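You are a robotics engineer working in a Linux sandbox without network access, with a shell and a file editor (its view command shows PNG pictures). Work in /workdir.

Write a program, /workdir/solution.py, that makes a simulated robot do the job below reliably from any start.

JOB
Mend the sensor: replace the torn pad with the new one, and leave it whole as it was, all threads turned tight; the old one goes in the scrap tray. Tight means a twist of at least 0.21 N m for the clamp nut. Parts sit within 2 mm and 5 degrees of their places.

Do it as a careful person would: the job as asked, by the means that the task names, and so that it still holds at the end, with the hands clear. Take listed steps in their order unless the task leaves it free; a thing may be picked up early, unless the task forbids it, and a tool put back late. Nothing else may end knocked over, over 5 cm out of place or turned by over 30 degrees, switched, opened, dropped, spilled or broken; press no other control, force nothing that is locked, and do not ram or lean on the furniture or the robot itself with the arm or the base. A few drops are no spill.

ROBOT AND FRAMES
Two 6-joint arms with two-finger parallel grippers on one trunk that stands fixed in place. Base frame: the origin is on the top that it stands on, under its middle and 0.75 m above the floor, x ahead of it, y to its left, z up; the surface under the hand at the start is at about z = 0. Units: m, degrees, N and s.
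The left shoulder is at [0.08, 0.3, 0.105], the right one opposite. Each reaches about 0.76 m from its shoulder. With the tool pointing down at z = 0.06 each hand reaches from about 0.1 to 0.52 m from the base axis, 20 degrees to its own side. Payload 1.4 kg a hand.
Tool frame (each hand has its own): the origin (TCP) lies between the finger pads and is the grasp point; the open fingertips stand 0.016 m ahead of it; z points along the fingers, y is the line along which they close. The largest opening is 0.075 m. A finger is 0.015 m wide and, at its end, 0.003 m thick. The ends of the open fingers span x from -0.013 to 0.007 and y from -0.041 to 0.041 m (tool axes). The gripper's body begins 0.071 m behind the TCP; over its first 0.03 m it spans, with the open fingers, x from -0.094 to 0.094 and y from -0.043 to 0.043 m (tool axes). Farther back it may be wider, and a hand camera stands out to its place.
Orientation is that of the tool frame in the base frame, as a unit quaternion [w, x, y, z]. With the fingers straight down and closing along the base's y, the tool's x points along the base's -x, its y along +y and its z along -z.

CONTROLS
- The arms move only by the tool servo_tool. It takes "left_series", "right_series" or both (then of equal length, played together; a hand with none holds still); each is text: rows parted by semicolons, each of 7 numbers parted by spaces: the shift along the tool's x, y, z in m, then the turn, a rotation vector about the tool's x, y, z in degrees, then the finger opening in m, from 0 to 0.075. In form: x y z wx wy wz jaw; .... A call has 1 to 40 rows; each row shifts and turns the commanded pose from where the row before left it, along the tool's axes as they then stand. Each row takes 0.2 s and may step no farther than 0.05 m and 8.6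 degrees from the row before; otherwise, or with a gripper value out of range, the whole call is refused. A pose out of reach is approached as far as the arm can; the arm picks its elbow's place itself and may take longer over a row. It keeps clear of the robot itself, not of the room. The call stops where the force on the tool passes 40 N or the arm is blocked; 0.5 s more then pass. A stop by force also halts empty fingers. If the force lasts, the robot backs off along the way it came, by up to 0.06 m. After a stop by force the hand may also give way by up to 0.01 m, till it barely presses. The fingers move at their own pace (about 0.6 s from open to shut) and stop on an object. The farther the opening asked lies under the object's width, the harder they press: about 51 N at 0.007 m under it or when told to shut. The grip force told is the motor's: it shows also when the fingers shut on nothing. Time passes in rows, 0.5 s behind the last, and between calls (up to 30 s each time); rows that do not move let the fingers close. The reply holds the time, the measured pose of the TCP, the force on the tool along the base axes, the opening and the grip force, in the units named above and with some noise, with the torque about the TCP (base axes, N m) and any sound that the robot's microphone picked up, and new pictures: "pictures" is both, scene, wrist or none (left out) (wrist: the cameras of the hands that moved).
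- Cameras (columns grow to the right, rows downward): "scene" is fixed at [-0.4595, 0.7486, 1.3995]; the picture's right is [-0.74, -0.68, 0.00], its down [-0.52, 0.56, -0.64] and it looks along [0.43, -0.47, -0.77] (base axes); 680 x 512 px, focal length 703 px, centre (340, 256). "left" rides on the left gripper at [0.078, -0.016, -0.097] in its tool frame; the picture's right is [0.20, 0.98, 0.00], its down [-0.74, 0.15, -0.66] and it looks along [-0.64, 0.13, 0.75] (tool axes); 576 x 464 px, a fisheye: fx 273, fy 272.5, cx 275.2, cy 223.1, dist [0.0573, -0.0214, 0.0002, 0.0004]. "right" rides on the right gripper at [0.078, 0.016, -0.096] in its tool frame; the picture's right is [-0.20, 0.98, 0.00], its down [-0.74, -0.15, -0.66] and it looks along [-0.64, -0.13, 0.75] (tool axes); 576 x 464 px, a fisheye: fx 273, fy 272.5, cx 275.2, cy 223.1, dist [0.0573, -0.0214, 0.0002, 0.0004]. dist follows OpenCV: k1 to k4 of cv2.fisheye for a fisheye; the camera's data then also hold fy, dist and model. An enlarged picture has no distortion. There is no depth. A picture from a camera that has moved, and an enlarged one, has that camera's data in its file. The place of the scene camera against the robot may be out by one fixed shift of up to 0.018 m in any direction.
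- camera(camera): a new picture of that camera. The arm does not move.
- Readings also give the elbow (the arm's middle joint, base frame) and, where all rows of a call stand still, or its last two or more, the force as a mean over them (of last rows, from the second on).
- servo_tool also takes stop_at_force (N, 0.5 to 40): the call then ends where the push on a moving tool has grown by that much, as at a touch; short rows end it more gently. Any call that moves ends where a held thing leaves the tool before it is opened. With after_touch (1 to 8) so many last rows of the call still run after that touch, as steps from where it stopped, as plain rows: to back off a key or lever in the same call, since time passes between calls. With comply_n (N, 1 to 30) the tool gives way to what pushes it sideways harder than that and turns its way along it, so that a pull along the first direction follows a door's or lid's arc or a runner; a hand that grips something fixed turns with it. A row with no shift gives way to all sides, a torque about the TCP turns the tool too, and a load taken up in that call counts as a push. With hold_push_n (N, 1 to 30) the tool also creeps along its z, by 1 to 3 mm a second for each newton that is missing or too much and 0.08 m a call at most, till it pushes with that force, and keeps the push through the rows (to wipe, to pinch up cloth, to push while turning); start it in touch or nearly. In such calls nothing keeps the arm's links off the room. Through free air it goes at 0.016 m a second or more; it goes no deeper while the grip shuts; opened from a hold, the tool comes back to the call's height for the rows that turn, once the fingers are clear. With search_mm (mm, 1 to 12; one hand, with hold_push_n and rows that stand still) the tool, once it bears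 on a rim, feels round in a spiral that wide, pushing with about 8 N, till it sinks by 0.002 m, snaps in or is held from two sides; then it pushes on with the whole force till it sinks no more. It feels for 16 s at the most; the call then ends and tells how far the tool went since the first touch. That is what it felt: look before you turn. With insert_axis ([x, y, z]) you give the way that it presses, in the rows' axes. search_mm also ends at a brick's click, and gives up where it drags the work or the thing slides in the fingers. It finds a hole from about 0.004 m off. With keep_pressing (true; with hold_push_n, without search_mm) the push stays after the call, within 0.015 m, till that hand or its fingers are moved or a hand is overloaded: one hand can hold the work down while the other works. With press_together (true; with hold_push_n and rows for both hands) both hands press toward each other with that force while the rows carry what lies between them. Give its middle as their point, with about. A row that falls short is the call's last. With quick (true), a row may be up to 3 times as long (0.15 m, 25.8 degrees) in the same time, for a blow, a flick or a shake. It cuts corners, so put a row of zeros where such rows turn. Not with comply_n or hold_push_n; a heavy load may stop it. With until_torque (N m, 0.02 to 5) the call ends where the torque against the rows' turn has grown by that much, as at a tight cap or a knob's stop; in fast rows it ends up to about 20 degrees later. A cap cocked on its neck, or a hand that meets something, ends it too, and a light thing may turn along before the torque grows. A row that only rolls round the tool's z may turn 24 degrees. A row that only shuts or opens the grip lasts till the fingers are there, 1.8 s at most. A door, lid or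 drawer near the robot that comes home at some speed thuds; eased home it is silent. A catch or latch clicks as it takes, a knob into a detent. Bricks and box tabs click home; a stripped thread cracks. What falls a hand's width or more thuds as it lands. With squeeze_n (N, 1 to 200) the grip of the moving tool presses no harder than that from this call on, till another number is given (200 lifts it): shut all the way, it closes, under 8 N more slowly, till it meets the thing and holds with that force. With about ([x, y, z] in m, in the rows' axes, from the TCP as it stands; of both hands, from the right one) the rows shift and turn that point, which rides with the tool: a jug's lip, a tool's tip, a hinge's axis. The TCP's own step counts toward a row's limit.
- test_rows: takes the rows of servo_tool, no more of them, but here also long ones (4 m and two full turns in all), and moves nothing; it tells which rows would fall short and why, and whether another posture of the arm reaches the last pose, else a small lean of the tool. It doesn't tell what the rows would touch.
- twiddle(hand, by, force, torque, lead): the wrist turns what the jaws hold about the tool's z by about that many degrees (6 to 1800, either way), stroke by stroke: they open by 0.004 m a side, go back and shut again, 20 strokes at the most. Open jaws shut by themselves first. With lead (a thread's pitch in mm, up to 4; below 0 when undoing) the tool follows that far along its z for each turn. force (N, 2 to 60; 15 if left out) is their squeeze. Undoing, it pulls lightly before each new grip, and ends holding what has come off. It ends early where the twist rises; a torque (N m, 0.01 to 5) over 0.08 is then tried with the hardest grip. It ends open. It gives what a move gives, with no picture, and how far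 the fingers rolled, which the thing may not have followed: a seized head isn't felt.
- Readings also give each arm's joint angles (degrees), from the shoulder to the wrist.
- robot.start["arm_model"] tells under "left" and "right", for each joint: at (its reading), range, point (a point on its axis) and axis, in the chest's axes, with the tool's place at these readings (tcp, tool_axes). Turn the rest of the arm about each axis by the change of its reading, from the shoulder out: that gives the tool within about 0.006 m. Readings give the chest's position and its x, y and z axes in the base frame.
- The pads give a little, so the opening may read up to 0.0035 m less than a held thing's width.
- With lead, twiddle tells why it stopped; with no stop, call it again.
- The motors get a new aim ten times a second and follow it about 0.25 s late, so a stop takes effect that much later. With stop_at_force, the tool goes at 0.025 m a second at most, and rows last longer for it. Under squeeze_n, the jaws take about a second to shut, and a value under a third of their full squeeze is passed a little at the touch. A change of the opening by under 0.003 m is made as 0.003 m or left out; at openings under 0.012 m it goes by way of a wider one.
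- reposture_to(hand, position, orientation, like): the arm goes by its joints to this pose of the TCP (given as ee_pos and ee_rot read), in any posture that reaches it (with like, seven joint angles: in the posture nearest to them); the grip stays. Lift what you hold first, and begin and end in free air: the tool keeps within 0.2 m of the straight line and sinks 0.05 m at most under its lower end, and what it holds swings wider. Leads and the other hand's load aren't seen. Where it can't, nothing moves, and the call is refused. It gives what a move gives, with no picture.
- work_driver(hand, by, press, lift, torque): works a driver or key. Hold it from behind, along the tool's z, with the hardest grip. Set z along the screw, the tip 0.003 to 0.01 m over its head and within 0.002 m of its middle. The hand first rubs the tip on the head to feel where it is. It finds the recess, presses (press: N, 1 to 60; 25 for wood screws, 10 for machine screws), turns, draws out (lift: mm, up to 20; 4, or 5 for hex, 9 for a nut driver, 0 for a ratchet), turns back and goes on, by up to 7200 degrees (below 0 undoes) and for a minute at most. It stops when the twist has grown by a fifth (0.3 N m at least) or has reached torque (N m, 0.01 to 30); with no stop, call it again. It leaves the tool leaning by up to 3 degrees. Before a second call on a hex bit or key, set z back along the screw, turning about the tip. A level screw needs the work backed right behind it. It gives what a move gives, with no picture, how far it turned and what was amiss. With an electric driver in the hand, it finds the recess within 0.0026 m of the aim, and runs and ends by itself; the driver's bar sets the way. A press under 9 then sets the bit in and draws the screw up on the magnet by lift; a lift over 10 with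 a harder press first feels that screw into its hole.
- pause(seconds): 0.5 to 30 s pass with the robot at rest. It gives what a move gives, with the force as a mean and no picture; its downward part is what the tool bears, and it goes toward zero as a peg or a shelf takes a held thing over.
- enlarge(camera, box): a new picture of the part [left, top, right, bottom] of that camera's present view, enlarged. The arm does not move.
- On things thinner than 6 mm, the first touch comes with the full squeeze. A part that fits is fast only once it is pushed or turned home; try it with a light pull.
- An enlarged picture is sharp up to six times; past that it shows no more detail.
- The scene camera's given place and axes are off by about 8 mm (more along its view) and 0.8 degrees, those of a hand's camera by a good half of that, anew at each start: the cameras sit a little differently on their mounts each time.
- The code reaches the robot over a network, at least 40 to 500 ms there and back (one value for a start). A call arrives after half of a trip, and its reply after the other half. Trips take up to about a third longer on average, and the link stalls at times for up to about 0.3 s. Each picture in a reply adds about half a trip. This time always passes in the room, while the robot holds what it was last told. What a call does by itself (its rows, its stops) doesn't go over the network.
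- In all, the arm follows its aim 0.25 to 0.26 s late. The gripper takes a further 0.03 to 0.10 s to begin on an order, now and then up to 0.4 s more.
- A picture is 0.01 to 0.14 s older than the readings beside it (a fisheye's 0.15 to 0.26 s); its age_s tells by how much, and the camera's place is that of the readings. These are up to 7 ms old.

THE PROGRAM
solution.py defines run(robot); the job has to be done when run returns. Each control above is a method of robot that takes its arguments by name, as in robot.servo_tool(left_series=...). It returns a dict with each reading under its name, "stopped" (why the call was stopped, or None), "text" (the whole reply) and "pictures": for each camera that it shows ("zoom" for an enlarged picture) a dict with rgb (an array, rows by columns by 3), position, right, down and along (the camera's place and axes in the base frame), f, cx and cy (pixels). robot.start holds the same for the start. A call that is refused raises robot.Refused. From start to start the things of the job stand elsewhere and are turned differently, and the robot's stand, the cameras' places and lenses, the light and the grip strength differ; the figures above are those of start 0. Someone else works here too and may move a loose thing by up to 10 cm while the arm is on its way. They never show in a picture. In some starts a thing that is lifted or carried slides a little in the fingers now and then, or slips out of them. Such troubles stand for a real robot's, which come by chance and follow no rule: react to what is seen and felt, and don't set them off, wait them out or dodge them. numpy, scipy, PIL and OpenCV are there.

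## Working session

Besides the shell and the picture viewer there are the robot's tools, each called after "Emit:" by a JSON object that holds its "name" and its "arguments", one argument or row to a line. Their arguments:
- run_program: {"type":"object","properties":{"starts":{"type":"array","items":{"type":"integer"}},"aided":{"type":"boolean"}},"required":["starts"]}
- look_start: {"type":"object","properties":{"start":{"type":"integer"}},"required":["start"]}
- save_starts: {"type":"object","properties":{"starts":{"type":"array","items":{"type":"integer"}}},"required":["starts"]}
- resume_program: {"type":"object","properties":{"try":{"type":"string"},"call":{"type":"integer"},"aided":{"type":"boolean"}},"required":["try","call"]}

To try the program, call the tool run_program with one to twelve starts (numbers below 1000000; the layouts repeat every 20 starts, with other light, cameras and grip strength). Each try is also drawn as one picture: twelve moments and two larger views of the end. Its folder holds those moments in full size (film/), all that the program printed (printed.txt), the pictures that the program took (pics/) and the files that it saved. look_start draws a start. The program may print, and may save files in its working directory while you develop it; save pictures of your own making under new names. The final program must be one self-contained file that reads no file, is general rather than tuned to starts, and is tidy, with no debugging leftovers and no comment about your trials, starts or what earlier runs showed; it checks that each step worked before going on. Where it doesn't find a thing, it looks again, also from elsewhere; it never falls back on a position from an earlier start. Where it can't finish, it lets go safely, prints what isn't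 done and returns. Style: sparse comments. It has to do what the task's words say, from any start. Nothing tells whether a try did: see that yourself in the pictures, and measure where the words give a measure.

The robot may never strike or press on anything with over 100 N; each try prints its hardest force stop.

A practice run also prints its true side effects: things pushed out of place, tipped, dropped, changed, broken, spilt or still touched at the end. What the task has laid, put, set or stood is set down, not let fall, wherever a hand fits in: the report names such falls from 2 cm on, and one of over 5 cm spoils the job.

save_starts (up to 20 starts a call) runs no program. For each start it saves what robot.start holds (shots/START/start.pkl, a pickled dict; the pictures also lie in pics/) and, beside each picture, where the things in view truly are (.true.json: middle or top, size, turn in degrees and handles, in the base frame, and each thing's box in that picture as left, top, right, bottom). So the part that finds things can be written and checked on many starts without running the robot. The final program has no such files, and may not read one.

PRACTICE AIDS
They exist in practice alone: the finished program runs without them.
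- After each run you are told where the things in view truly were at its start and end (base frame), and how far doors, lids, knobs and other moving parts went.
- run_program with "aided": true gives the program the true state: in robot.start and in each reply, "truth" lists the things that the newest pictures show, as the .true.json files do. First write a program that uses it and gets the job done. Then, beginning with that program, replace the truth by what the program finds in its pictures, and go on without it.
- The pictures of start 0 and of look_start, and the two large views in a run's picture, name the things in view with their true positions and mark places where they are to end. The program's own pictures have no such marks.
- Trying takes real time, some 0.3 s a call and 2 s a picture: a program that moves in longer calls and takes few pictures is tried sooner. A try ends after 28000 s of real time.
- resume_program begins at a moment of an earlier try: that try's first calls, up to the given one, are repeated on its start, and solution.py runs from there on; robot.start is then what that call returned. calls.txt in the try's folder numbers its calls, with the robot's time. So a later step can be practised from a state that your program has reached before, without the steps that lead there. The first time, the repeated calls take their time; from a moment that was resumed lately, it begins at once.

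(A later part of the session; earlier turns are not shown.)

```bash
cd /workdir; d=$(ls -d runs/*|tail -1); cat $d/printed.txt; ls $d/pics
```

```text
/workdir/runs/003_start1 ['.link', 'solution.py', 'printed.txt', 'pics'] True
t0.8 cmd [0.3993 0.2964 0.1303] err [ 0.1 -0.2  0. ] [-0.11 -0.   -0.  ] F [-0.6, 0.0, -0.2] [0.3, 24.9, 0.0, 72.9, 81.9, 89.4, 0.6] None
clock: 0.8
left_ee_pos: [0.3994, 0.2962, 0.1303]
left_ee_rot: [0.004, -0.004, 1.0, -0.005]
left_contact_force: [-0.6, 0.0, -0.2]
left_mean force: [-0.54, 0.02, -0.19]
left_torque: [-0.01, 0.0, 0.01]
left_width: 0.075
left_grip_force: 0.0
left_joint angles: [0.3, 24.9, 0.0, 72.9, 81.9, 89.4, 0.6]
left_elbow: [0.1911, 0.299, 0.345]
right_ee_pos: [0.3996, -0.2966, 0.1308]
right_ee_rot: [0.004, 0.004, 1.0, 0.004]
right_contact_force: [0.4, -0.7, 0.0]
right_mean force: [0.0, 0.09, 0.14]
right_torque: [0.0, -0.02, -0.03]
right_width: 0.075
right_grip_force: 0.1
right_joint angles: [0.2, 24.8, 0.0, 72.9, 81.8, 89.5, 0.7]
right_elbow: [0.1911, -0.2988, 0.3449]
left joints allow a turn about the tool's z of: [120.0, -120.0]
chest position: [0.0001, 0.0002, 0.105]
chest axes: [[1.0, 0.0, 0.0], [0.0, 1.0, 0.0], [0.0, 0.0, 1.0]]
t1.5 cmd [0.3993 0.2964 0.1303] err [ 0.1 -0.2  0. ] [-0.11 -0.   -0.  ] F [-0.2, 0.0, -0.1] [0.3, 24.9, 0.0, 72.9, 81.9, 89.4, 0.6] None
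t3.3 cmd [0.33 0.2  0.14] err [ 1.4 -1.  -1.1] [-0.6   0.4   0.45] F [4.1, -1.5, 1.6] [21.2, 13.7, 0.0, 86.1, 80.4, 89.3, -8.2] None
t5.8 cmd [0.265 0.044 0.13 ] err [-1.3 -0.3 -0.4] [-0.67  0.06  0.5 ] F [-3.8, 4.1, -2.7] [53.7, 21.2, 0.0, 78.2, 80.2, 89.5, -18.7] None
clock: 5.8
left_ee_pos: [0.2637, 0.0437, 0.1296]
left_ee_rot: [0.003, 0.591, 0.806, -0.005]
left_contact_force: [-3.8, 4.1, -2.7]
left_torque: [-0.06, 0.01, -0.03]
left_width: 0.075
left_grip_force: 0.0
left_joint angles: [53.7, 21.2, 0.0, 78.2, 80.2, 89.5, -18.7]
left_elbow: [0.1279, 0.2073, 0.351]
right_ee_pos: [0.3996, -0.2966, 0.1308]
right_ee_rot: [0.004, 0.004, 1.0, 0.004]
right_contact_force: [0.1, 0.5, -0.5]
right_torque: [0.02, 0.0, -0.05]
right_width: 0.075
right_grip_force: 0.0
right_joint angles: [0.2, 24.8, 0.0, 72.9, 81.8, 89.5, 0.7]
right_elbow: [0.1911, -0.2988, 0.3449]
left joints allow a turn about the tool's z of: [100.0, -140.0]
chest position: [0.0001, 0.0002, 0.105]
chest axes: [[1.0, 0.0, 0.0], [0.0, 1.0, 0.0], [0.0, 0.0, 1.0]]
dict_keys(['stopped', 'text', 'clock', 'left_ee_pos', 'left_ee_rot', 'left_contact_force', 'left_torque', 'left_width', 'left_grip_force', 'left_joint angles', 'left_elbow', 'right_ee_pos', 'right_ee_rot', 'right_contact_force', 'right_torque', 'right_width', 'right_grip_force', 'right_joint angles', 'right_elbow', "left joints allow a turn about the tool's z of", 'chest position', 'chest axes', 'truth', 'pictures'])
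t6.7 cmd [0.265 0.044 0.13 ] err [-1.3 -0.2  0. ] [-0.53  0.25  0.25] F [-3.2, 4.5, -2.8] [53.8, 21.3, 0.0, 77.9, 80.5, 89.5, -18.9] None
t7.5 cmd [0.265 0.044 0.13 ] err [-1.2 -0.3  0. ] [-0.53  0.25  0.25] F [-4.1, 4.6, -2.6] [53.8, 21.3, 0.0, 77.9, 80.5, 89.5, -18.9] None
t8.2 cmd [0.265 0.044 0.13 ] err [-1.2 -0.3  0.1] [-0.53  0.25  0.25] F [-3.2, 3.4, -1.9] [53.8, 21.4, 0.0, 77.9, 80.5, 89.5, -18.9] None
t11.0 cmd [0.265 0.044 0.13 ] err [-1.1 -0.4  0.1] [-0.53  0.25  0.25] F [-2.0, 3.7, -0.9] [53.8, 21.4, 0.0, 77.9, 80.5, 89.5, -18.9] None
t11.8 cmd [0.266 0.044 0.13 ] err [-2.2  0.   0.4] [-0.53  0.25  0.25] F [-4.8, 4.8, -2.6] [53.7, 21.4, 0.0, 77.8, 80.5, 89.5, -19.0] None
t12.5 cmd [0.267 0.044 0.13 ] err [-1.4 -0.9  0.3] [-0.53  0.25  0.25] F [-3.3, 4.2, -3.0] [53.6, 21.7, 0.0, 77.3, 80.7, 89.5, -19.1] None
t13.3 cmd [0.268 0.044 0.13 ] err [-1.2 -0.2  0.6] [-0.53  0.25  0.25] F [-2.1, 2.6, -1.6] [53.4, 21.8, 0.0, 77.3, 80.7, 89.5, -19.3] None
t14.0 cmd [0.269 0.044 0.13 ] err [-1.4 -0.8  0.6] [-0.44  0.18  0.25] F [-4.4, 4.7, -3.2] [53.4, 22.0, 0.0, 76.9, 80.8, 89.5, -19.4] None
t14.8 cmd [0.27  0.044 0.13 ] err [-1.6 -1.4  0.8] [-0.44  0.18  0.25] F [-3.4, 4.3, -2.1] [53.3, 22.2, 0.0, 76.5, 80.9, 89.5, -19.4] None
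t15.6 cmd [0.271 0.044 0.13 ] err [-1.2 -1.   0.9] [-0.44  0.18  0.25] F [-3.8, 4.1, -2.0] [53.1, 22.4, 0.0, 76.3, 81.1, 89.5, -19.6] None
t16.3 cmd [0.272 0.044 0.13 ] err [-1.5 -1.2  1.3] [-0.44  0.18  0.25] F [-3.3, 3.1, -1.2] [53.0, 22.6, 0.0, 75.9, 81.2, 89.5, -19.7] None
t17.1 cmd [0.273 0.044 0.13 ] err [-2.1 -1.3  0.7] [-0.37  0.27  0.25] F [-3.5, 4.1, -2.4] [53.0, 22.7, 0.0, 75.9, 81.2, 89.5, -19.8] None
t17.8 cmd [0.272 0.044 0.13 ] err [-0.9 -1.2  0.8] [-0.37  0.27  0.25] F [-1.5, 2.0, 0.0] [52.9, 22.7, 0.0, 75.9, 81.2, 89.5, -19.8] None
t18.6 cmd [0.271 0.044 0.13 ] err [-0.5 -1.5  0.8] [-0.37  0.27  0.09] F [1.6, -1.5, 2.3] [53.0, 22.7, 0.0, 75.9, 81.2, 89.5, -19.8] None
t19.4 cmd [0.27  0.044 0.13 ] err [-0.7 -1.   0. ] [-0.23  0.46 -0.01] F [3.1, -3.9, 1.7] [53.2, 22.6, 0.0, 76.2, 81.2, 89.5, -19.8] None
t20.1 cmd [0.269 0.044 0.13 ] err [-0.1 -0.9 -0.2] [-0.23  0.46 -0.01] F [3.9, -5.0, 2.3] [53.2, 22.6, 0.0, 76.3, 81.2, 89.5, -19.8] None
t20.9 cmd [0.268 0.044 0.13 ] err [ 0.  -1.2 -0.5] [-0.07  0.48 -0.17] F [3.8, -5.0, 1.7] [53.4, 22.5, 0.0, 76.4, 81.2, 89.5, -19.8] None
t21.6 cmd [0.267 0.044 0.13 ] err [-0.2 -0.8 -0.6] [-0.07  0.48 -0.33] F [4.1, -5.0, 1.5] [53.5, 22.4, 0.0, 76.7, 81.2, 89.5, -19.8] None
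t22.4 cmd [0.266 0.044 0.13 ] err [-0.3 -1.1 -0.4] [-0.07  0.48 -0.42] F [4.2, -4.0, 2.2] [53.7, 22.3, 0.0, 76.9, 81.1, 89.5, -19.8] None
t23.2 cmd [0.265 0.044 0.13 ] err [-0.1 -0.7 -0.4] [-0.07  0.48 -0.42] F [3.9, -4.2, 2.3] [53.8, 22.1, 0.0, 77.1, 81.1, 89.5, -19.7] None
t24.0 cmd [0.265 0.045 0.13 ] err [-0.3 -0.9 -0.5] [ 0.06  0.66 -0.42] F [3.8, -5.4, 2.3] [53.7, 22.0, 0.0, 77.2, 81.1, 89.5, -19.7] None
t24.8 cmd [0.265 0.046 0.13 ] err [-0.8  0.4 -0.4] [ 0.06  0.67 -0.17] F [3.7, -5.1, 1.5] [53.5, 21.7, 0.0, 77.7, 81.1, 89.5, -19.7] None
t25.6 cmd [0.265 0.047 0.13 ] err [-1.7  0.3 -0.6] [ 0.22  0.69 -0.17] F [3.3, -4.5, 1.8] [53.5, 21.4, 0.0, 78.1, 81.1, 89.5, -19.7] None
t26.3 cmd [0.265 0.048 0.13 ] err [-1.5 -0.4 -0.6] [ 0.22  0.69 -0.17] F [3.6, -4.8, 2.1] [53.5, 21.4, 0.0, 78.1, 81.0, 89.5, -19.7] None
t27.1 cmd [0.265 0.049 0.13 ] err [-1.3 -0.4 -0.2] [ 0.22  0.69 -0.01] F [3.1, -5.1, 1.8] [53.3, 21.2, 0.0, 78.3, 81.0, 89.5, -19.7] None
t27.9 cmd [0.265 0.05  0.13 ] err [-1.6  0.  -0.1] [ 0.06  0.66 -0.01] F [1.9, -4.8, 1.4] [53.3, 20.8, 0.0, 78.8, 80.9, 89.5, -19.7] None
t28.7 cmd [0.265 0.051 0.13 ] err [-1.  -0.4  0.1] [0.06 0.67 0.09] F [2.1, -5.2, 2.0] [53.1, 20.7, 0.0, 78.8, 80.9, 89.6, -19.7] None
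t29.4 cmd [0.265 0.052 0.13 ] err [-2.1  0.1 -0.5] [0.22 0.69 0.25] F [2.2, -4.4, 1.2] [53.1, 20.4, 0.0, 79.4, 80.7, 89.6, -19.7] None
t30.2 cmd [0.265 0.051 0.13 ] err [-1.9  0.9 -0.5] [0.06 0.67 0.25] F [-0.7, -0.4, -0.4] [53.1, 20.5, 0.0, 79.4, 80.7, 89.6, -19.7] None
t31.0 cmd [0.265 0.05  0.13 ] err [-2.   1.4 -0.4] [0.06 0.67 0.09] F [-1.3, 1.1, -2.3] [53.2, 20.5, 0.0, 79.3, 80.7, 89.6, -19.7] None
t31.7 cmd [0.265 0.049 0.13 ] err [-1.3  0.7  1.2] [-0.21  0.3   0.09] F [-3.4, 4.2, -2.0] [53.2, 20.6, 0.0, 78.8, 80.7, 89.6, -19.7] None
t32.5 cmd [0.265 0.048 0.13 ] err [-1.4  1.1  1.7] [-0.3   0.36 -0.17] F [-3.5, 4.7, -3.0] [53.3, 20.6, 0.0, 78.7, 80.7, 89.6, -19.7] None
t33.2 cmd [0.265 0.047 0.13 ] err [-0.4  0.1  1.5] [-0.46  0.34 -0.17] F [-3.8, 5.3, -1.9] [53.4, 21.0, 0.0, 78.2, 80.7, 89.6, -19.7] None
t34.0 cmd [0.265 0.046 0.13 ] err [-0.4  0.5  1.6] [-0.44  0.18 -0.17] F [-2.5, 4.8, -2.0] [53.5, 21.0, 0.0, 78.1, 80.7, 89.6, -19.7] None
t34.8 cmd [0.265 0.045 0.13 ] err [-0.5  0.4  2. ] [-0.44  0.18 -0.33] F [-2.6, 5.2, -2.5] [53.6, 21.2, 0.0, 77.8, 80.8, 89.6, -19.7] None
t35.5 cmd [0.265 0.044 0.13 ] err [-0.5  0.8  1.1] [-0.37  0.27 -0.42] F [-2.2, 5.5, -2.8] [53.7, 21.4, 0.0, 77.7, 80.8, 89.6, -19.7] None
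t36.3 cmd [0.265 0.044 0.131] err [ 0.4 -1.   1.3] [-0.6   0.16 -0.42] F [-2.8, 5.4, -2.8] [53.7, 21.7, 0.0, 77.0, 81.0, 89.6, -19.7] None
t37.0 cmd [0.265 0.044 0.132] err [ 0.2 -0.9  0.3] [-0.44  0.18 -0.42] F [-3.1, 5.4, -2.3] [53.7, 21.7, 0.0, 76.9, 81.1, 89.6, -19.7] None
t37.8 cmd [0.265 0.044 0.133] err [ 0.  -0.4  0.5] [-0.37  0.27 -0.42] F [-1.8, 3.8, -2.7] [53.7, 21.7, 0.0, 76.8, 81.4, 89.6, -19.7] None
t38.6 cmd [0.265 0.044 0.134] err [-0.3  0.1 -0.2] [-0.3   0.36 -0.42] F [-1.8, 2.0, -2.2] [53.7, 21.6, 0.0, 76.7, 81.5, 89.6, -19.7] None
t39.3 cmd [0.265 0.044 0.135] err [-0.1 -0.5  0.6] [-0.37  0.27 -0.42] F [-1.7, 3.4, -1.9] [53.7, 21.7, 0.0, 76.2, 81.9, 89.6, -19.7] None
t40.1 cmd [0.265 0.044 0.136] err [-0.7 -0.4  0.1] [-0.37  0.27 -0.42] F [-1.5, 3.3, -2.1] [53.8, 21.7, 0.0, 76.2, 82.1, 89.6, -19.6] None
t40.9 cmd [0.265 0.044 0.137] err [-0.1 -0.6  0.8] [-0.44  0.18 -0.42] F [-3.1, 4.2, -3.0] [53.8, 21.7, 0.0, 75.7, 82.4, 89.6, -19.6] None
t41.6 cmd [0.265 0.044 0.138] err [ 0.  -1.5  1.1] [-0.6   0.16 -0.42] F [-2.7, 4.3, -2.6] [53.8, 21.9, 0.0, 75.1, 82.6, 89.6, -19.6] None
t42.4 cmd [0.265 0.044 0.137] err [ 0.1 -1.2  2. ] [-0.6   0.16 -0.42] F [0.4, -0.7, 1.8] [53.8, 21.9, 0.0, 75.2, 82.6, 89.6, -19.6] None
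t43.1 cmd [0.265 0.044 0.136] err [-0.6  0.1  1.4] [-0.14  0.39 -0.42] F [1.2, -0.6, 1.8] [53.8, 21.8, 0.0, 75.6, 82.6, 89.6, -19.6] None
t43.9 cmd [0.265 0.044 0.135] err [-1.3  0.3  1.9] [-0.16  0.55 -0.42] F [1.1, -0.8, 1.5] [53.8, 21.8, 0.0, 75.8, 82.6, 89.6, -19.6] None
t44.6 cmd [0.265 0.044 0.134] err [-1.4  0.3  1.4] [-0.07  0.48 -0.42] F [2.4, -1.2, 2.4] [53.8, 21.8, 0.0, 76.1, 82.3, 89.6, -19.6] None
t45.4 cmd [0.265 0.044 0.133] err [-1.2  0.8  0.5] [ 0.09  0.5  -0.33] F [1.8, -1.4, 1.6] [53.7, 21.8, 0.0, 76.6, 81.9, 89.6, -19.6] None
t46.2 cmd [0.265 0.044 0.132] err [-1.7  1.   0.3] [ 0.06  0.66 -0.42] F [3.2, -4.5, 1.8] [53.8, 21.8, 0.0, 77.0, 81.7, 89.6, -19.6] None
t46.9 cmd [0.265 0.044 0.131] err [-1.9  1.  -0.3] [ 0.22  0.69 -0.42] F [3.3, -2.3, 2.6] [53.8, 21.8, 0.0, 77.3, 81.4, 89.6, -19.6] None
t47.7 cmd [0.265 0.044 0.13 ] err [-1.2  1.5  0.5] [ 0.06  0.67 -0.33] F [0.7, -0.8, 1.0] [53.7, 21.8, 0.0, 77.3, 81.4, 89.6, -19.6] None
t49.5 cmd [0.265 0.044 0.13 ] err [-1.5  1.1  0. ] [ 0.06  0.67 -0.33] F [2.4, -4.3, 1.9] [53.7, 21.7, 0.0, 77.5, 81.2, 89.5, -19.6] None
t51.5 cmd [0.265 0.044 0.13 ] err [-1.4  1.1 -0.9] [ 0.06  0.67 -0.33] F [2.7, -3.9, 1.2] [53.8, 21.7, 0.0, 77.8, 81.0, 89.5, -19.6] None
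000_left.json
000_left.png
000_right.json
000_right.png
000_scene.json
000_scene.png
004_left.json
004_left.png
004_scene.json
004_scene.png
064_zoom.json
064_zoom.png
065_left.json
065_left.png
067_zoom.json
067_zoom.png
068_left.json
068_left.png
069_zoom.json
069_zoom.png
```

```bash
cd /workdir; cat > dev/mont.py <<'E'
import sys
from PIL import Image, ImageDraw
# usage: mont.py out cols cell files...
out,cols,cell=sys.argv[1],int(sys.argv[2]),int(sys.argv[3]); f=sys.argv[4:]
ims=[Image.open(x).convert('RGB') for x in f]
ims=[i.resize((cell,int(i.height*cell/i.width)),Image.LANCZOS) for i in ims]
H=max(i.height for i in ims)
im=Image.new('RGB',(cell*cols,H*((len(f)+cols-1)//cols)))
for k,i in enumerate(ims):
    ImageDraw.Draw(i).text((3,3),'/'.join(f[k].split('/')[-3:])[-40:],fill=(255,255,0))
    im.paste(i,(cell*(k%cols),H*(k//cols)))
im.save(out)
E
d=runs/003_start1/pics; python3 dev/mont.py dev/z.png 3 576 $d/004_left.png $d/004_scene.png $d/068_left.png $d/064_zoom.png $d/067_zoom.png $d/069_zoom.png; cat $d/064_zoom.json $d/065_left.json
```

```text
{"position": [0.2268, 0.1154, 0.2272], "right": [0.8783, 0.4781, -0.0078], "down": [0.3676, -0.6649, 0.6503], "along": [0.3057, -0.5739, -0.7597], "f": 524.0, "cx": 288.4, "cy": 384.3, "age_s": 0.198}{"position": [0.2266, 0.1154, 0.2266], "right": [0.8787, 0.4773, -0.008], "down": [0.3669, -0.6646, 0.6509], "along": [0.3054, -0.5749, -0.7591], "f": 273.0, "cx": 275.2, "cy": 223.1, "fy": 272.5, "dist": [0.0573, -0.0214, 0.0002, 0.0004], "model": "fisheye", "age_s": 0.196}
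```

View /workdir/dev/z.png

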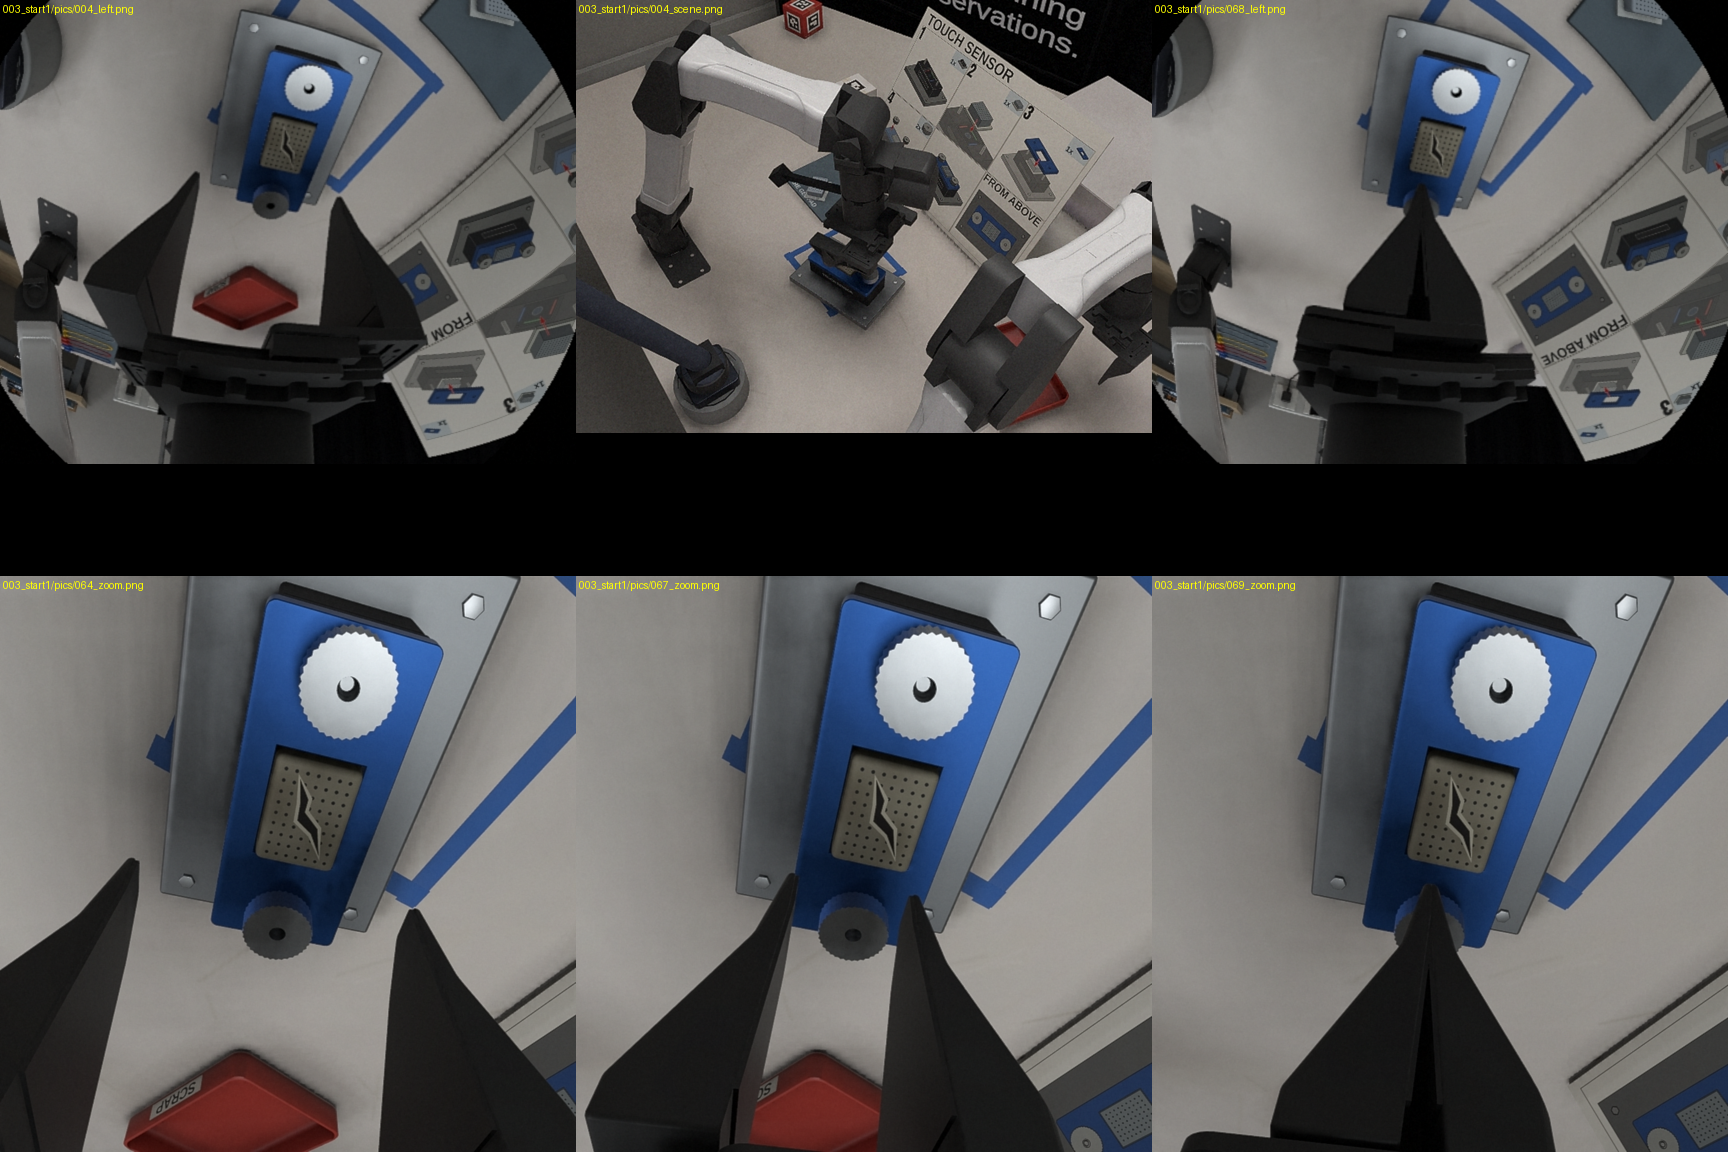

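```bash
cd /workdir; df -h . | tail -1; cat > dev/harness.py <<'E'
"""Dev only: wraps the robot, logs every call and reply, sends prints to a file."""
import pickle, sys, time, traceback, cv2, numpy as np, contextlib
def pack(r):
    o=dict(r); o['pictures']={}
    for k,p in (r.get('pictures') or {}).items():
        q=dict(p); q['rgb']=cv2.imencode('.png',np.ascontiguousarray(p['rgb']),[cv2.IMWRITE_PNG_COMPRESSION,1])[1]; o['pictures'][k]=q
    return o
def load(d):
    out=[]
    with open(d+'/log.pkl','rb') as f:
        while True:
            try: n,kw,r=pickle.load(f)
            except EOFError: break
            for p in r.get('pictures',{}).values(): p['rgb']=cv2.imdecode(p['rgb'],1)
            out.append((n,kw,r))
    return out
class Proxy:
    def __init__(s,robot):
        s._r=robot; s.start=robot.start; s.Refused=robot.Refused; s._f=open('log.pkl','wb'); s.n=0
        s._log('start',{},robot.start)
    def _log(s,n,kw,r): pickle.dump((n,kw,pack(r)),s._f); s._f.flush()
    def __getattr__(s,n):
        f=getattr(s._r,n)
        def g(**kw):
            r=f(**kw); s.n+=1; s._log(n,kw,r); return r
        return g
def go(robot,fn):
    with open('out.txt','w',buffering=1) as f, contextlib.redirect_stdout(f):
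        t=time.time()
        try: fn(Proxy(robot))
        except Exception: traceback.print_exc(file=f); print('CRASH',file=sys.stderr)
        print('real %.0f s'%(time.time()-t))
E
cat > dev/base.py <<'E'
import numpy as np
from scipy.spatial.transform import Rotation as Rot
np.set_printoptions(precision=4,suppress=True,linewidth=160)
def pose(r,h):
    q=r[h+'_ee_rot']; return np.array(r[h+'_ee_pos']),Rot.from_quat([q[1],q[2],q[3],q[0]])
def down(yaw): return Rot.from_euler('z',yaw,degrees=True)*Rot.from_matrix(np.diag([-1.,1,-1]))
def truth(r,name): return [t for t in r['truth'] if t['name']==name]
class Arm:
    def __init__(s,robot,h):
        s.robot,s.h=robot,h; s.p,s.R=pose(robot.start,h); s.jaw=0.075; s.base=np.array([0.06,0.3 if h=='left' else -0.3,0])
    def az(s,p): return np.degrees(np.arctan2(p[1]-s.base[1],p[0]-s.base[0]))
    def go(s,p,R,step=0.03,hold=0,jaw=None,**kw):
        if jaw is not None: s.jaw=jaw
        p=np.array(p,float); rv=(s.R.inv()*R).as_rotvec()
        n=max(1,int(np.ceil(max(np.linalg.norm(p-s.p)/step,np.degrees(np.linalg.norm(rv))/8))))
        rows=[];Rc=s.R
        for i in range(n):
            rows.append([*Rc.inv().apply((p-s.p)/n),*np.degrees(rv/n),s.jaw]); Rc=Rc*Rot.from_rotvec(rv/n)
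        rows+=[[0]*6+[s.jaw]]*hold
        r=s.robot.servo_tool(**{s.h+'_series':';'.join(' '.join('%.6f'%v for v in x) for x in rows)},**kw)
        s.p,s.R=p,R
        pm,Rm=pose(r,s.h)
        print('t%.1f'%r['clock'],'cmd',p,'err',(pm-p)*1000,np.degrees((Rm*R.inv()).as_rotvec()).round(2),'F',r[s.h+'_contact_force'],r[s.h+'_joint angles'],r['stopped'])
        return r
E
cat > dev/e1.py <<'E'
from base import *
def run(robot):
    S=np.array(truth(robot.start,'touch sensor')[0]['centre'])
    for h in('left','right'):
        a=Arm(robot,h); home=(a.p,a.R)
        a.go([0.3,home[0][1]*.8,0.16],down(0))
        az=a.az(S)
        for yaw,dx,dy,z,tilt in [(0,0,0,.15,0),(0,.03,0,.11,0),(40,.02,0,.12,0),(80,.02,0.01,.12,0),(40,.02,0,.12,0),(0,-.02,-.04,.13,0),(-40,.02,0,.12,0),(-80,.02,0,.12,0),(0,-.02,0.04,.12,0),(0,-.05,0,.16,15),(0,0.04,0,.12,-10),(0,0,0,.10,0)]:
            R=down(az+yaw); p=np.array([S[0],S[1],z])+Rot.from_euler('z',az+yaw,degrees=True).apply([dx,dy,0])
            a.go(p,R*Rot.from_euler('y',tilt,degrees=True),hold=1)
            robot.enlarge(camera=h,box=[120,0,440,320])
        a.go([0.3,home[0][1]*.8,0.16],down(0))
        a.go(*home)
E
cat > dev/stub.sh <<'E'
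#!/bin/bash
cat > /workdir/solution.py <<F
import sys
sys.path[:0]=['/workdir/dev','/workdir']
import harness, $1
def run(robot): harness.go(robot,$1.run)
F
E
chmod +x dev/stub.sh; dev/stub.sh e1
```

```text
/dev/vda        252G  1.5G   80G   2% /
```

Emit:
{"name": "run_program", "arguments": {
  "starts": [1,19],
  "aided": true
}}

```text
start 1: the program ran to its end; ended at 56 s after 54 calls; force stops 0; side effects: none; picture: runs/004_start1/film.png
truly, at the start (base frame, m): touch sensor middle [0.265, 0.044, 0.032], turned -73.0 degrees; pad middle [0.337, 0.244, 0.017], turned 40.0 degrees; clamp frame middle [0.265, 0.044, 0.052], turned -73.0 degrees; clamp nut middle [0.252, 0.087, 0.063], turned -73.0 degrees; clamp nut middle [0.279, 0.0, 0.063], turned -73.0 degrees; torn pad middle [0.265, 0.044, 0.052], turned -73.0 degrees; scrap top [0.369, -0.233, 0.004], turned -106.0 degrees; kitting board middle [0.373, 0.248, 0.004], turned -90.0 degrees; scrap tray middle [0.369, -0.233, 0.013], turned -106.0 degrees; small white box middle [0.531, 0.401, 0.034], turned -90.0 degrees; leaflet middle [0.565, 0.089, 0.133], turned -91.0 degrees; violet test lamp middle [0.486, -0.536, 0.042], turned 142.0 degrees; test lamp switch middle [0.467, -0.561, 0.03], turned to 7.0 degrees (shut -7.0, open 7.0); tracker power switch middle [0.495, -0.7, 0.051], turned to -7.0 degrees (shut -7.0, open 7.0); mailer box lid middle [0.79, -0.097, 0.075], turned to -0.0 degrees (shut 0.0, open 125.0)
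truly, at the end (base frame, m): touch sensor middle [0.265, 0.044, 0.032], turned -73.0 degrees; pad middle [0.337, 0.244, 0.017], turned 40.0 degrees; clamp frame middle [0.265, 0.044, 0.052], turned -73.0 degrees; clamp nut middle [0.252, 0.087, 0.063], turned -73.0 degrees; clamp nut middle [0.279, 0.0, 0.063], turned -73.0 degrees; torn pad middle [0.265, 0.044, 0.052], turned -73.0 degrees; scrap top [0.369, -0.233, 0.004], turned -106.0 degrees; kitting board middle [0.373, 0.248, 0.004], turned -90.0 degrees; scrap tray middle [0.369, -0.233, 0.013], turned -106.0 degrees; small white box middle [0.531, 0.401, 0.034], turned -90.0 degrees; leaflet middle [0.565, 0.089, 0.133], turned -91.0 degrees; violet test lamp middle [0.486, -0.536, 0.042], turned 142.0 degrees; grey lead middle [0.126, -0.644, 0.011]; yellow lead middle [0.125, -0.738, 0.011]
truly, parts that move: test lamp switch turns from -7 (shut) to 7 (open) degrees: 7 at the start, 7 to 7 on the way, 7 at the end; tracker power switch turns from -7 (shut) to 7 (open) degrees: -7 at the start, -7 to -7 on the way, -7 at the end; mailer box lid turns from 0 (shut) to 125 (open) degrees: -0 at the start, -0 to -0 on the way, -0 at the end; log key slides from 0 (shut) to 5 (open) mm: -0 at the start, -0 to -0 on the way, -0 at the end

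start 19: the program ran to its end; ended at 76 s after 54 calls; force stops 0; side effects: none; picture: runs/004_start19/film.png
truly, at the start (base frame, m): touch sensor middle [0.237, 0.004, 0.032], turned -124.0 degrees; pad middle [0.309, 0.238, 0.017], turned 47.0 degrees; clamp frame middle [0.237, 0.004, 0.052], turned -124.0 degrees; clamp nut middle [0.263, 0.042, 0.063], turned -124.0 degrees; clamp nut middle [0.212, -0.035, 0.063], turned -124.0 degrees; torn pad middle [0.237, 0.004, 0.052], turned -124.0 degrees; scrap top [0.448, -0.297, 0.004], turned -89.0 degrees; scrap tray middle [0.448, -0.297, 0.013], turned -89.0 degrees; kitting board middle [0.292, 0.283, 0.004], turned -93.0 degrees; small white box middle [0.531, 0.351, 0.034], turned -90.0 degrees; violet test lamp middle [0.486, -0.586, 0.042], turned 142.0 degrees; leaflet middle [0.551, 0.014, 0.133], turned -89.0 degrees; test lamp switch middle [0.467, -0.611, 0.03], turned to 7.0 degrees (shut -7.0, open 7.0); table scale tare button middle [0.244, 0.62, 0.019], slid to -0.0 (shut 0.0, open 0.002); table scale middle [0.33, 0.675, 0.009], turned -90.0 degrees; mailer box lid middle [0.79, -0.147, 0.075], turned to -0.0 degrees (shut 0.0, open 125.0)
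truly, at the end (base frame, m): touch sensor middle [0.237, 0.004, 0.032], turned -124.0 degrees; pad middle [0.309, 0.238, 0.017], turned 47.0 degrees; clamp frame middle [0.237, 0.004, 0.052], turned -124.0 degrees; clamp nut middle [0.263, 0.042, 0.063], turned -120.0 degrees; clamp nut middle [0.212, -0.035, 0.063], turned -124.0 degrees; torn pad middle [0.237, 0.004, 0.052], turned -124.0 degrees; scrap top [0.448, -0.297, 0.004], turned -89.0 degrees; scrap tray middle [0.448, -0.297, 0.013], turned -89.0 degrees; small white box middle [0.531, 0.351, 0.034], turned -90.0 degrees; kitting board middle [0.292, 0.283, 0.004], turned -93.0 degrees; leaflet middle [0.551, 0.014, 0.133], turned -89.0 degrees; violet test lamp middle [0.486, -0.586, 0.042], turned 142.0 degrees; test lamp switch middle [0.467, -0.611, 0.03], turned to 7.0 degrees (shut -7.0, open 7.0); table scale tare button middle [0.244, 0.62, 0.019], slid to -0.0 (shut 0.0, open 0.002); table scale middle [0.33, 0.675, 0.009], turned -90.0 degrees; mailer box lid middle [0.79, -0.147, 0.075], turned to -0.0 degrees (shut 0.0, open 125.0)
truly, parts that move: test lamp switch turns from -7 (shut) to 7 (open) degrees: 7 at the start, 7 to 7 on the way, 7 at the end; table scale tare button slides from 0 (shut) to 2 (open) mm: -0 at the start, -0 to -0 on the way, -0 at the end; mailer box lid turns from 0 (shut) to 125 (open) degrees: -0 at the start, -0 to -0 on the way, -0 at the end
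```

```bash
cd /workdir; ls runs; d=$(ls -d runs/*start1|tail -1); tail -n 17 $d/out.txt; python3 dev/mont.py dev/z.png 6 330 $d/pics/*zoom.png
```

```text
002_start1
003_start1
004_start1
004_start19
t27.9 cmd [0.3993 0.2964 0.1303] err [ 29.3  -2.  -29. ] [-5.25 -5.18  0.46] F [-4.3, -0.9, -2.2] [-1.7, 26.1, 0.0, 77.2, 71.1, 84.2, -0.4] None
t29.3 cmd [ 0.3    -0.2374  0.16  ] err [0.7  0.26 0.2 ] [ 0.57 -0.11  1.03] F [2.8, 1.0, 1.5] [12.3, 4.5, 0.0, 91.9, 83.3, 89.4, 11.3] None
t31.5 cmd [0.265 0.044 0.15 ] err [  6.7 -70.8   1.6] [  1.14  -0.15 -16.24] F [-3.7, -4.7, -3.3] [51.0, 26.5, 0.0, 65.5, 86.9, 89.6, 8.0] None
t32.7 cmd [0.2804 0.0698 0.11  ] err [ 10.5423 -76.9709   1.8   ] [  0.24   0.27 -16.03] F [-3.7, -3.8, -2.1] [50.7, 33.4, 0.0, 64.2, 82.2, 89.6, 7.4] None
t34.8 cmd [0.2618 0.0637 0.12  ] err [ 13.5004 -71.2423  -0.2   ] [  0.05   0.41 -16.18] F [4.8, 6.3, 1.4] [56.6, 29.9, 0.0, 67.9, 82.3, 89.6, -26.4] None
t36.9 cmd [0.2433 0.0495 0.12  ] err [  9.3749 -68.3954   1.    ] [ -0.2    0.44 -16.08] F [-0.9, -1.8, -1.4] [61.9, 19.8, 0.0, 82.1, 78.4, 89.7, -61.2] None
t39.0 cmd [0.2618 0.0637 0.12  ] err [ 13.9004 -70.6423   1.9   ] [  0.91  -0.17 -14.48] F [-3.6, -5.8, -2.6] [56.8, 28.9, 0.0, 68.8, 81.4, 89.7, -27.9] None
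t41.1 cmd [0.2891 0.0063 0.13  ] err [ -2.0228 -79.0425   0.1   ] [ -0.07   0.36 -14.65] F [5.1, 4.9, 3.2] [44.9, 21.1, 0.0, 78.5, 80.8, 89.7, 0.2] None
t42.9 cmd [0.2839 0.0506 0.12  ] err [  8.9134 -80.08     1.9   ] [  0.34   0.06 -14.62] F [-4.8, -4.6, -3.1] [44.6, 26.3, 0.0, 72.8, 80.7, 89.7, 40.0] None
t45.0 cmd [0.2837 0.0369 0.12  ] err [  4.6025 -77.2005   0.7   ] [ -0.16   0.38 -14.59] F [3.4, 3.0, 1.5] [41.4, 18.2, 0.0, 84.5, 77.7, 89.8, 76.8] None
t47.9 cmd [0.2204 0.0473 0.12  ] err [ 10.5997 -59.3963   1.5   ] [  0.67  -0.02 -16.39] F [-2.0, -4.1, -1.5] [57.3, 23.0, 0.0, 77.5, 78.9, 89.7, 14.5] None
t49.0 cmd [0.2394 0.001  0.16  ] err [ -3.5039 -32.6484 -24.6   ] [  8.11  -6.71 -15.67] F [-3.5, -4.8, -1.8] [54.8, 25.0, 0.0, 72.5, 86.9, 89.3, 11.4] None
t50.9 cmd [0.2855 0.0784 0.12  ] err [ 16.0231 -45.5613  -7.9   ] [  7.16  -5.13 -15.83] F [2.3, 2.8, 0.0] [54.2, 23.0, 0.0, 79.4, 58.9, 93.1, 10.4] None
t52.1 cmd [0.265 0.044 0.1  ] err [ 14.  -35.9 -12.4] [  8.04  -6.69 -15.16] F [-0.1, -1.2, 1.8] [54.3, 23.7, 0.0, 83.4, 62.7, 92.1, 10.2] None
t55.0 cmd [ 0.3    -0.2374  0.16  ] err [-66.6  -42.24 -54.6 ] [  6.79  -6.33 -15.88] F [2.2, 0.5, 1.5] [-2.6, -19.0, 0.0, 124.5, 67.6, 83.8, 13.7] None
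t56.4 cmd [ 0.3996 -0.2967  0.1307] err [-89.2 -60.5 -52.7] [  6.96  -5.15 -16.34] F [-1.5, 0.9, -1.8] [-18.0, 3.0, 0.0, 112.0, 60.6, 81.9, -0.8] None
real 68 s
```

View /workdir/dev/z.png

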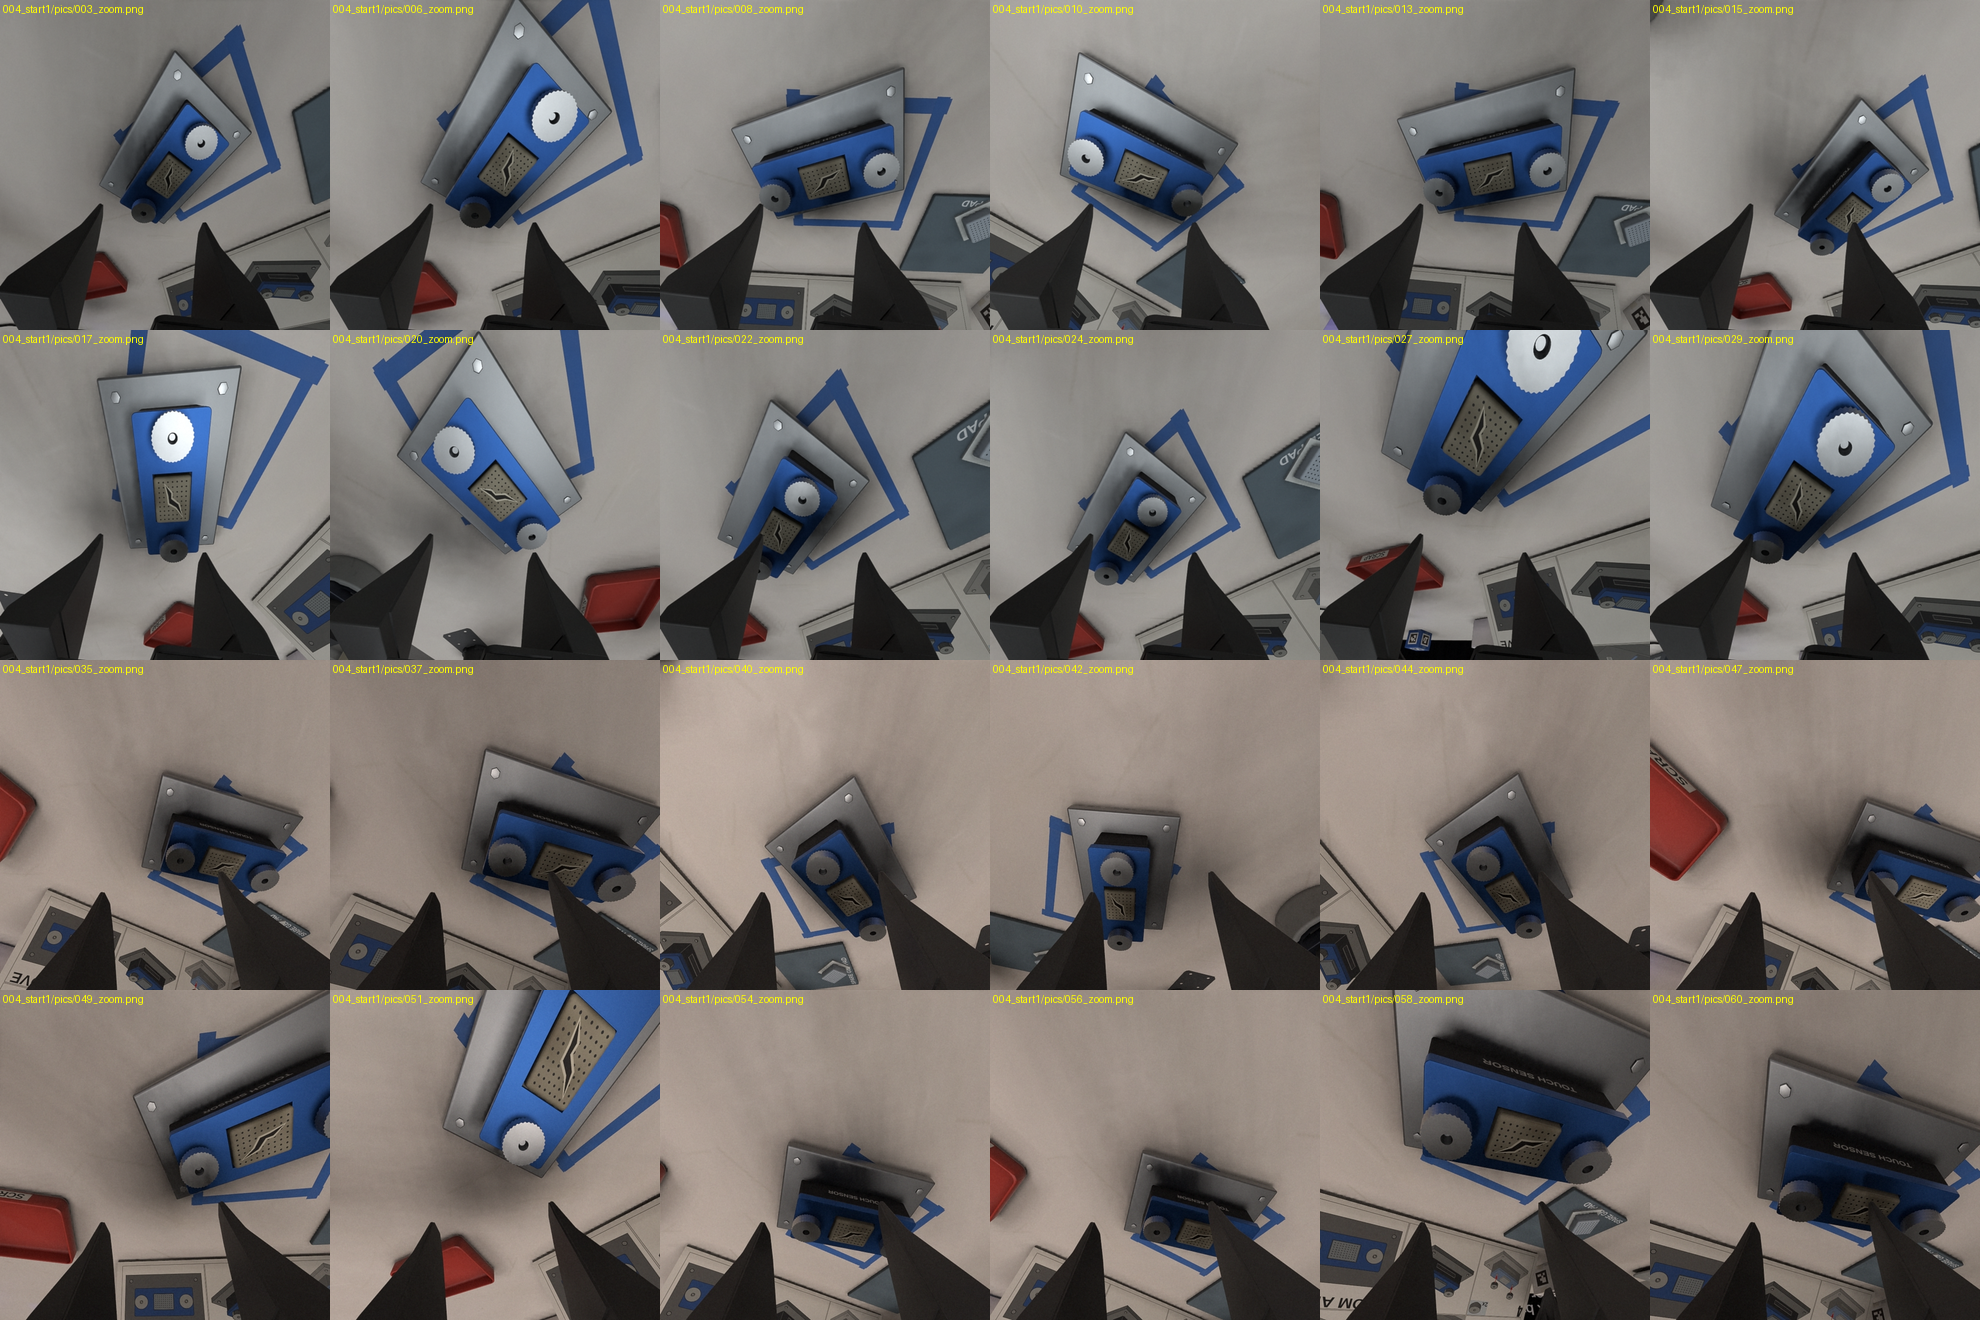

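```bash
cd /workdir; python3 - <<'E'
import sys; sys.path[:0]=['dev']
import harness
for d in ['runs/004_start1','runs/004_start19']:
  L=harness.load(d)
  seen=set()
  for i,(n,kw,r) in enumerate(L):
    for l in r['text'].split('\n'):
        if not l.startswith(('left','right','chest','clock')) and 'times;' not in l: print(i,n,l[:300], len(list(kw.values())[0].split(';')) if kw else '')
  print([k for k in r])
E
cat runs/004_start1/out.txt | head -14 | cut -c1-170
```

```text
['stopped', 'text', 'clock', 'left_ee_pos', 'left_ee_rot', 'left_contact_force', 'left_torque', 'left_width', 'left_grip_force', 'left_joint angles', 'left_elbow', 'right_ee_pos', 'right_ee_rot', 'right_contact_force', 'right_torque', 'right_width', 'right_grip_force', 'right_joint angles', 'right_elbow', "right joints allow a turn about the tool's z of", 'chest position', 'chest axes', 'truth', 'pictures']
['stopped', 'text', 'clock', 'left_ee_pos', 'left_ee_rot', 'left_contact_force', 'left_torque', 'left_width', 'left_grip_force', 'left_joint angles', 'left_elbow', 'right_ee_pos', 'right_ee_rot', 'right_contact_force', 'right_torque', 'right_width', 'right_grip_force', 'right_joint angles', 'right_elbow', "right joints allow a turn about the tool's z of", 'chest position', 'chest axes', 'truth', 'pictures']
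t1.6 cmd [0.3    0.2371 0.16  ] err [ 1.4  -2.72  0.  ] [-0.69  0.   -0.46] F [3.8, -0.3, 2.1] [12.6, 4.8, 0.0, 91.6, 83.4, 89.3, 12.1] None
t3.8 cmd [0.265 0.044 0.15 ] err [-1.2 -1.8  1.5] [-0.62  0.04  0.64] F [-3.4, 4.9, -3.4] [51.4, 22.8, 0.0, 71.0, 85.8, 89.6, 0.7] None
t5.1 cmd [0.2838 0.0206 0.11  ] err [-1.752  -0.5829  1.9   ] [-0.01  0.51  0.28] F [-4.0, 5.0, -1.6] [51.3, 29.7, 0.0, 70.0, 80.6, 89.6, 0.3] None
t6.9 cmd [0.2846 0.0401 0.12  ] err [-1.9114  1.4233 -0.4   ] [-0.06  0.58 -0.98] F [3.1, -4.6, 1.4] [45.0, 23.9, 0.0, 76.8, 79.6, 89.6, 32.7] None
t9.2 cmd [0.2777 0.0624 0.12  ] err [-1.1448 -0.0731 -0.2   ] [ 0.05  0.72 -0.81] F [4.2, -3.2, 0.7] [40.2, 14.3, 0.0, 89.7, 76.5, 89.6, 68.1] None
t11.3 cmd [0.2846 0.0401 0.12  ] err [-1.0114 -1.2767  1.3   ] [-0.46  0.05  0.64] F [-4.1, 5.0, -2.3] [45.1, 23.7, 0.0, 76.7, 79.3, 89.6, 34.4] None
t13.2 cmd [0.2213 0.0346 0.13  ] err [-0.9758 -2.4088  0.    ] [-0.16  0.2   0.75] F [2.0, -5.3, 0.9] [57.9, 18.5, 0.0, 81.9, 79.5, 89.7, 7.3] None
t15.3 cmd [0.2645 0.024  0.12  ] err [-1.1417  2.1947  1.3   ] [-0.08  0.41  0.5 ] F [-3.2, 4.0, -1.6] [57.3, 23.7, 0.0, 76.7, 79.8, 89.6, -33.5] None
t17.4 cmd [0.2518 0.029  0.12  ] err [-1.3966  0.9223  0.2   ] [0.28 0.5  0.7 ] F [3.0, -4.3, 1.7] [61.8, 16.2, 0.0, 87.0, 77.2, 89.7, -68.8] None
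t20.4 cmd [0.2837 0.0846 0.12  ] err [-0.8215 -0.2141 -1.2   ] [ 0.05  0.36 -0.64] F [3.7, -3.7, 0.8] [44.9, 18.3, 0.0, 84.8, 77.3, 89.7, -7.1] None
t21.5 cmd [0.2337 0.083  0.16  ] err [ 24.5533   0.0714 -22.7   ] [-7.01 -4.97 -0.68] F [-3.8, 4.8, -2.1] [48.1, 20.6, 0.0, 78.9, 87.0, 89.9, -3.8] None
t23.2 cmd [0.29   0.0128 0.12  ] err [25.5973 -0.9772 -7.6   ] [-5.24 -4.46 -0.09] F [3.2, -3.1, 1.7] [48.5, 18.8, 0.0, 84.9, 59.4, 89.3, -2.9] None
t24.5 cmd [0.265 0.044 0.1  ] err [ 30.7  -8.3 -11.1] [-6.84 -5.5  -0.17] F [-0.4, 0.3, 1.2] [48.4, 19.9, 0.0, 88.5, 62.9, 89.5, -3.0] None
t26.6 cmd [0.3    0.2371 0.16  ] err [ 28.4    0.18 -33.5 ] [-5.39 -5.16 -0.69] F [1.0, 0.6, -2.1] [9.0, 4.6, 0.0, 99.1, 70.4, 85.4, 8.5] None
```

```bash
cd /workdir; python3 - <<'E'
import sys; sys.path[:0]=['dev']
import harness
L=harness.load('runs/004_start1')
for i in (21,30): print(L[i][1], '\n'.join(l for l in L[i][2]['text'].split('\n')[:]) if i==21 else L[i][2]['clock']-L[i-1][2]['clock'])
E
cat > dev/e2.py <<'E'
from base import *
def run(robot):
    r=robot.test_rows(left_series='0 0 -0.02 0 0 0 0.075;0 0 -0.03 0 0 0 0.075;0 0 -0.03 0 0 0 0.075'); print(r['text'],list(r))
    r=robot.test_rows(left_series='0 0 0.02 0 0 0 0.075'); print(r['text'],list(r))
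    a=Arm(robot,'left')
    for i in range(4): a.go(a.p+[0,0,.015],a.R)
    for i in range(4): a.go(a.p-[0,0,.015],a.R)
    r=robot.reposture_to(hand='left',position=[0.3,0.3,0.13],orientation=[0,0,1,0]); print(r['text'])
    a.p=np.array([.3,.3,.13]); a.R=down(0); a.go(a.p,a.R)
    # fingers seen from the other hand
    b=Arm(robot,'right')
    a.go([0.25,0.06,0.13],down(-20),jaw=0.028,hold=3)
    b.go([0.25,-0.2,0.13],down(20))
    b.go([0.22,-0.13,0.14],down(60),pictures='both')
    for box in ([200,130,500,430],):
        robot.enlarge(camera='right',box=box)
E
dev/stub.sh e2
```

```text
{'camera': 'left', 'box': [120, 0, 440, 320]} 1.24 times; it has an f, cx and cy of its ownTraceback (most recent call last):
  File "<stdin>", line 4, in <module>
KeyError: 'clock'
```

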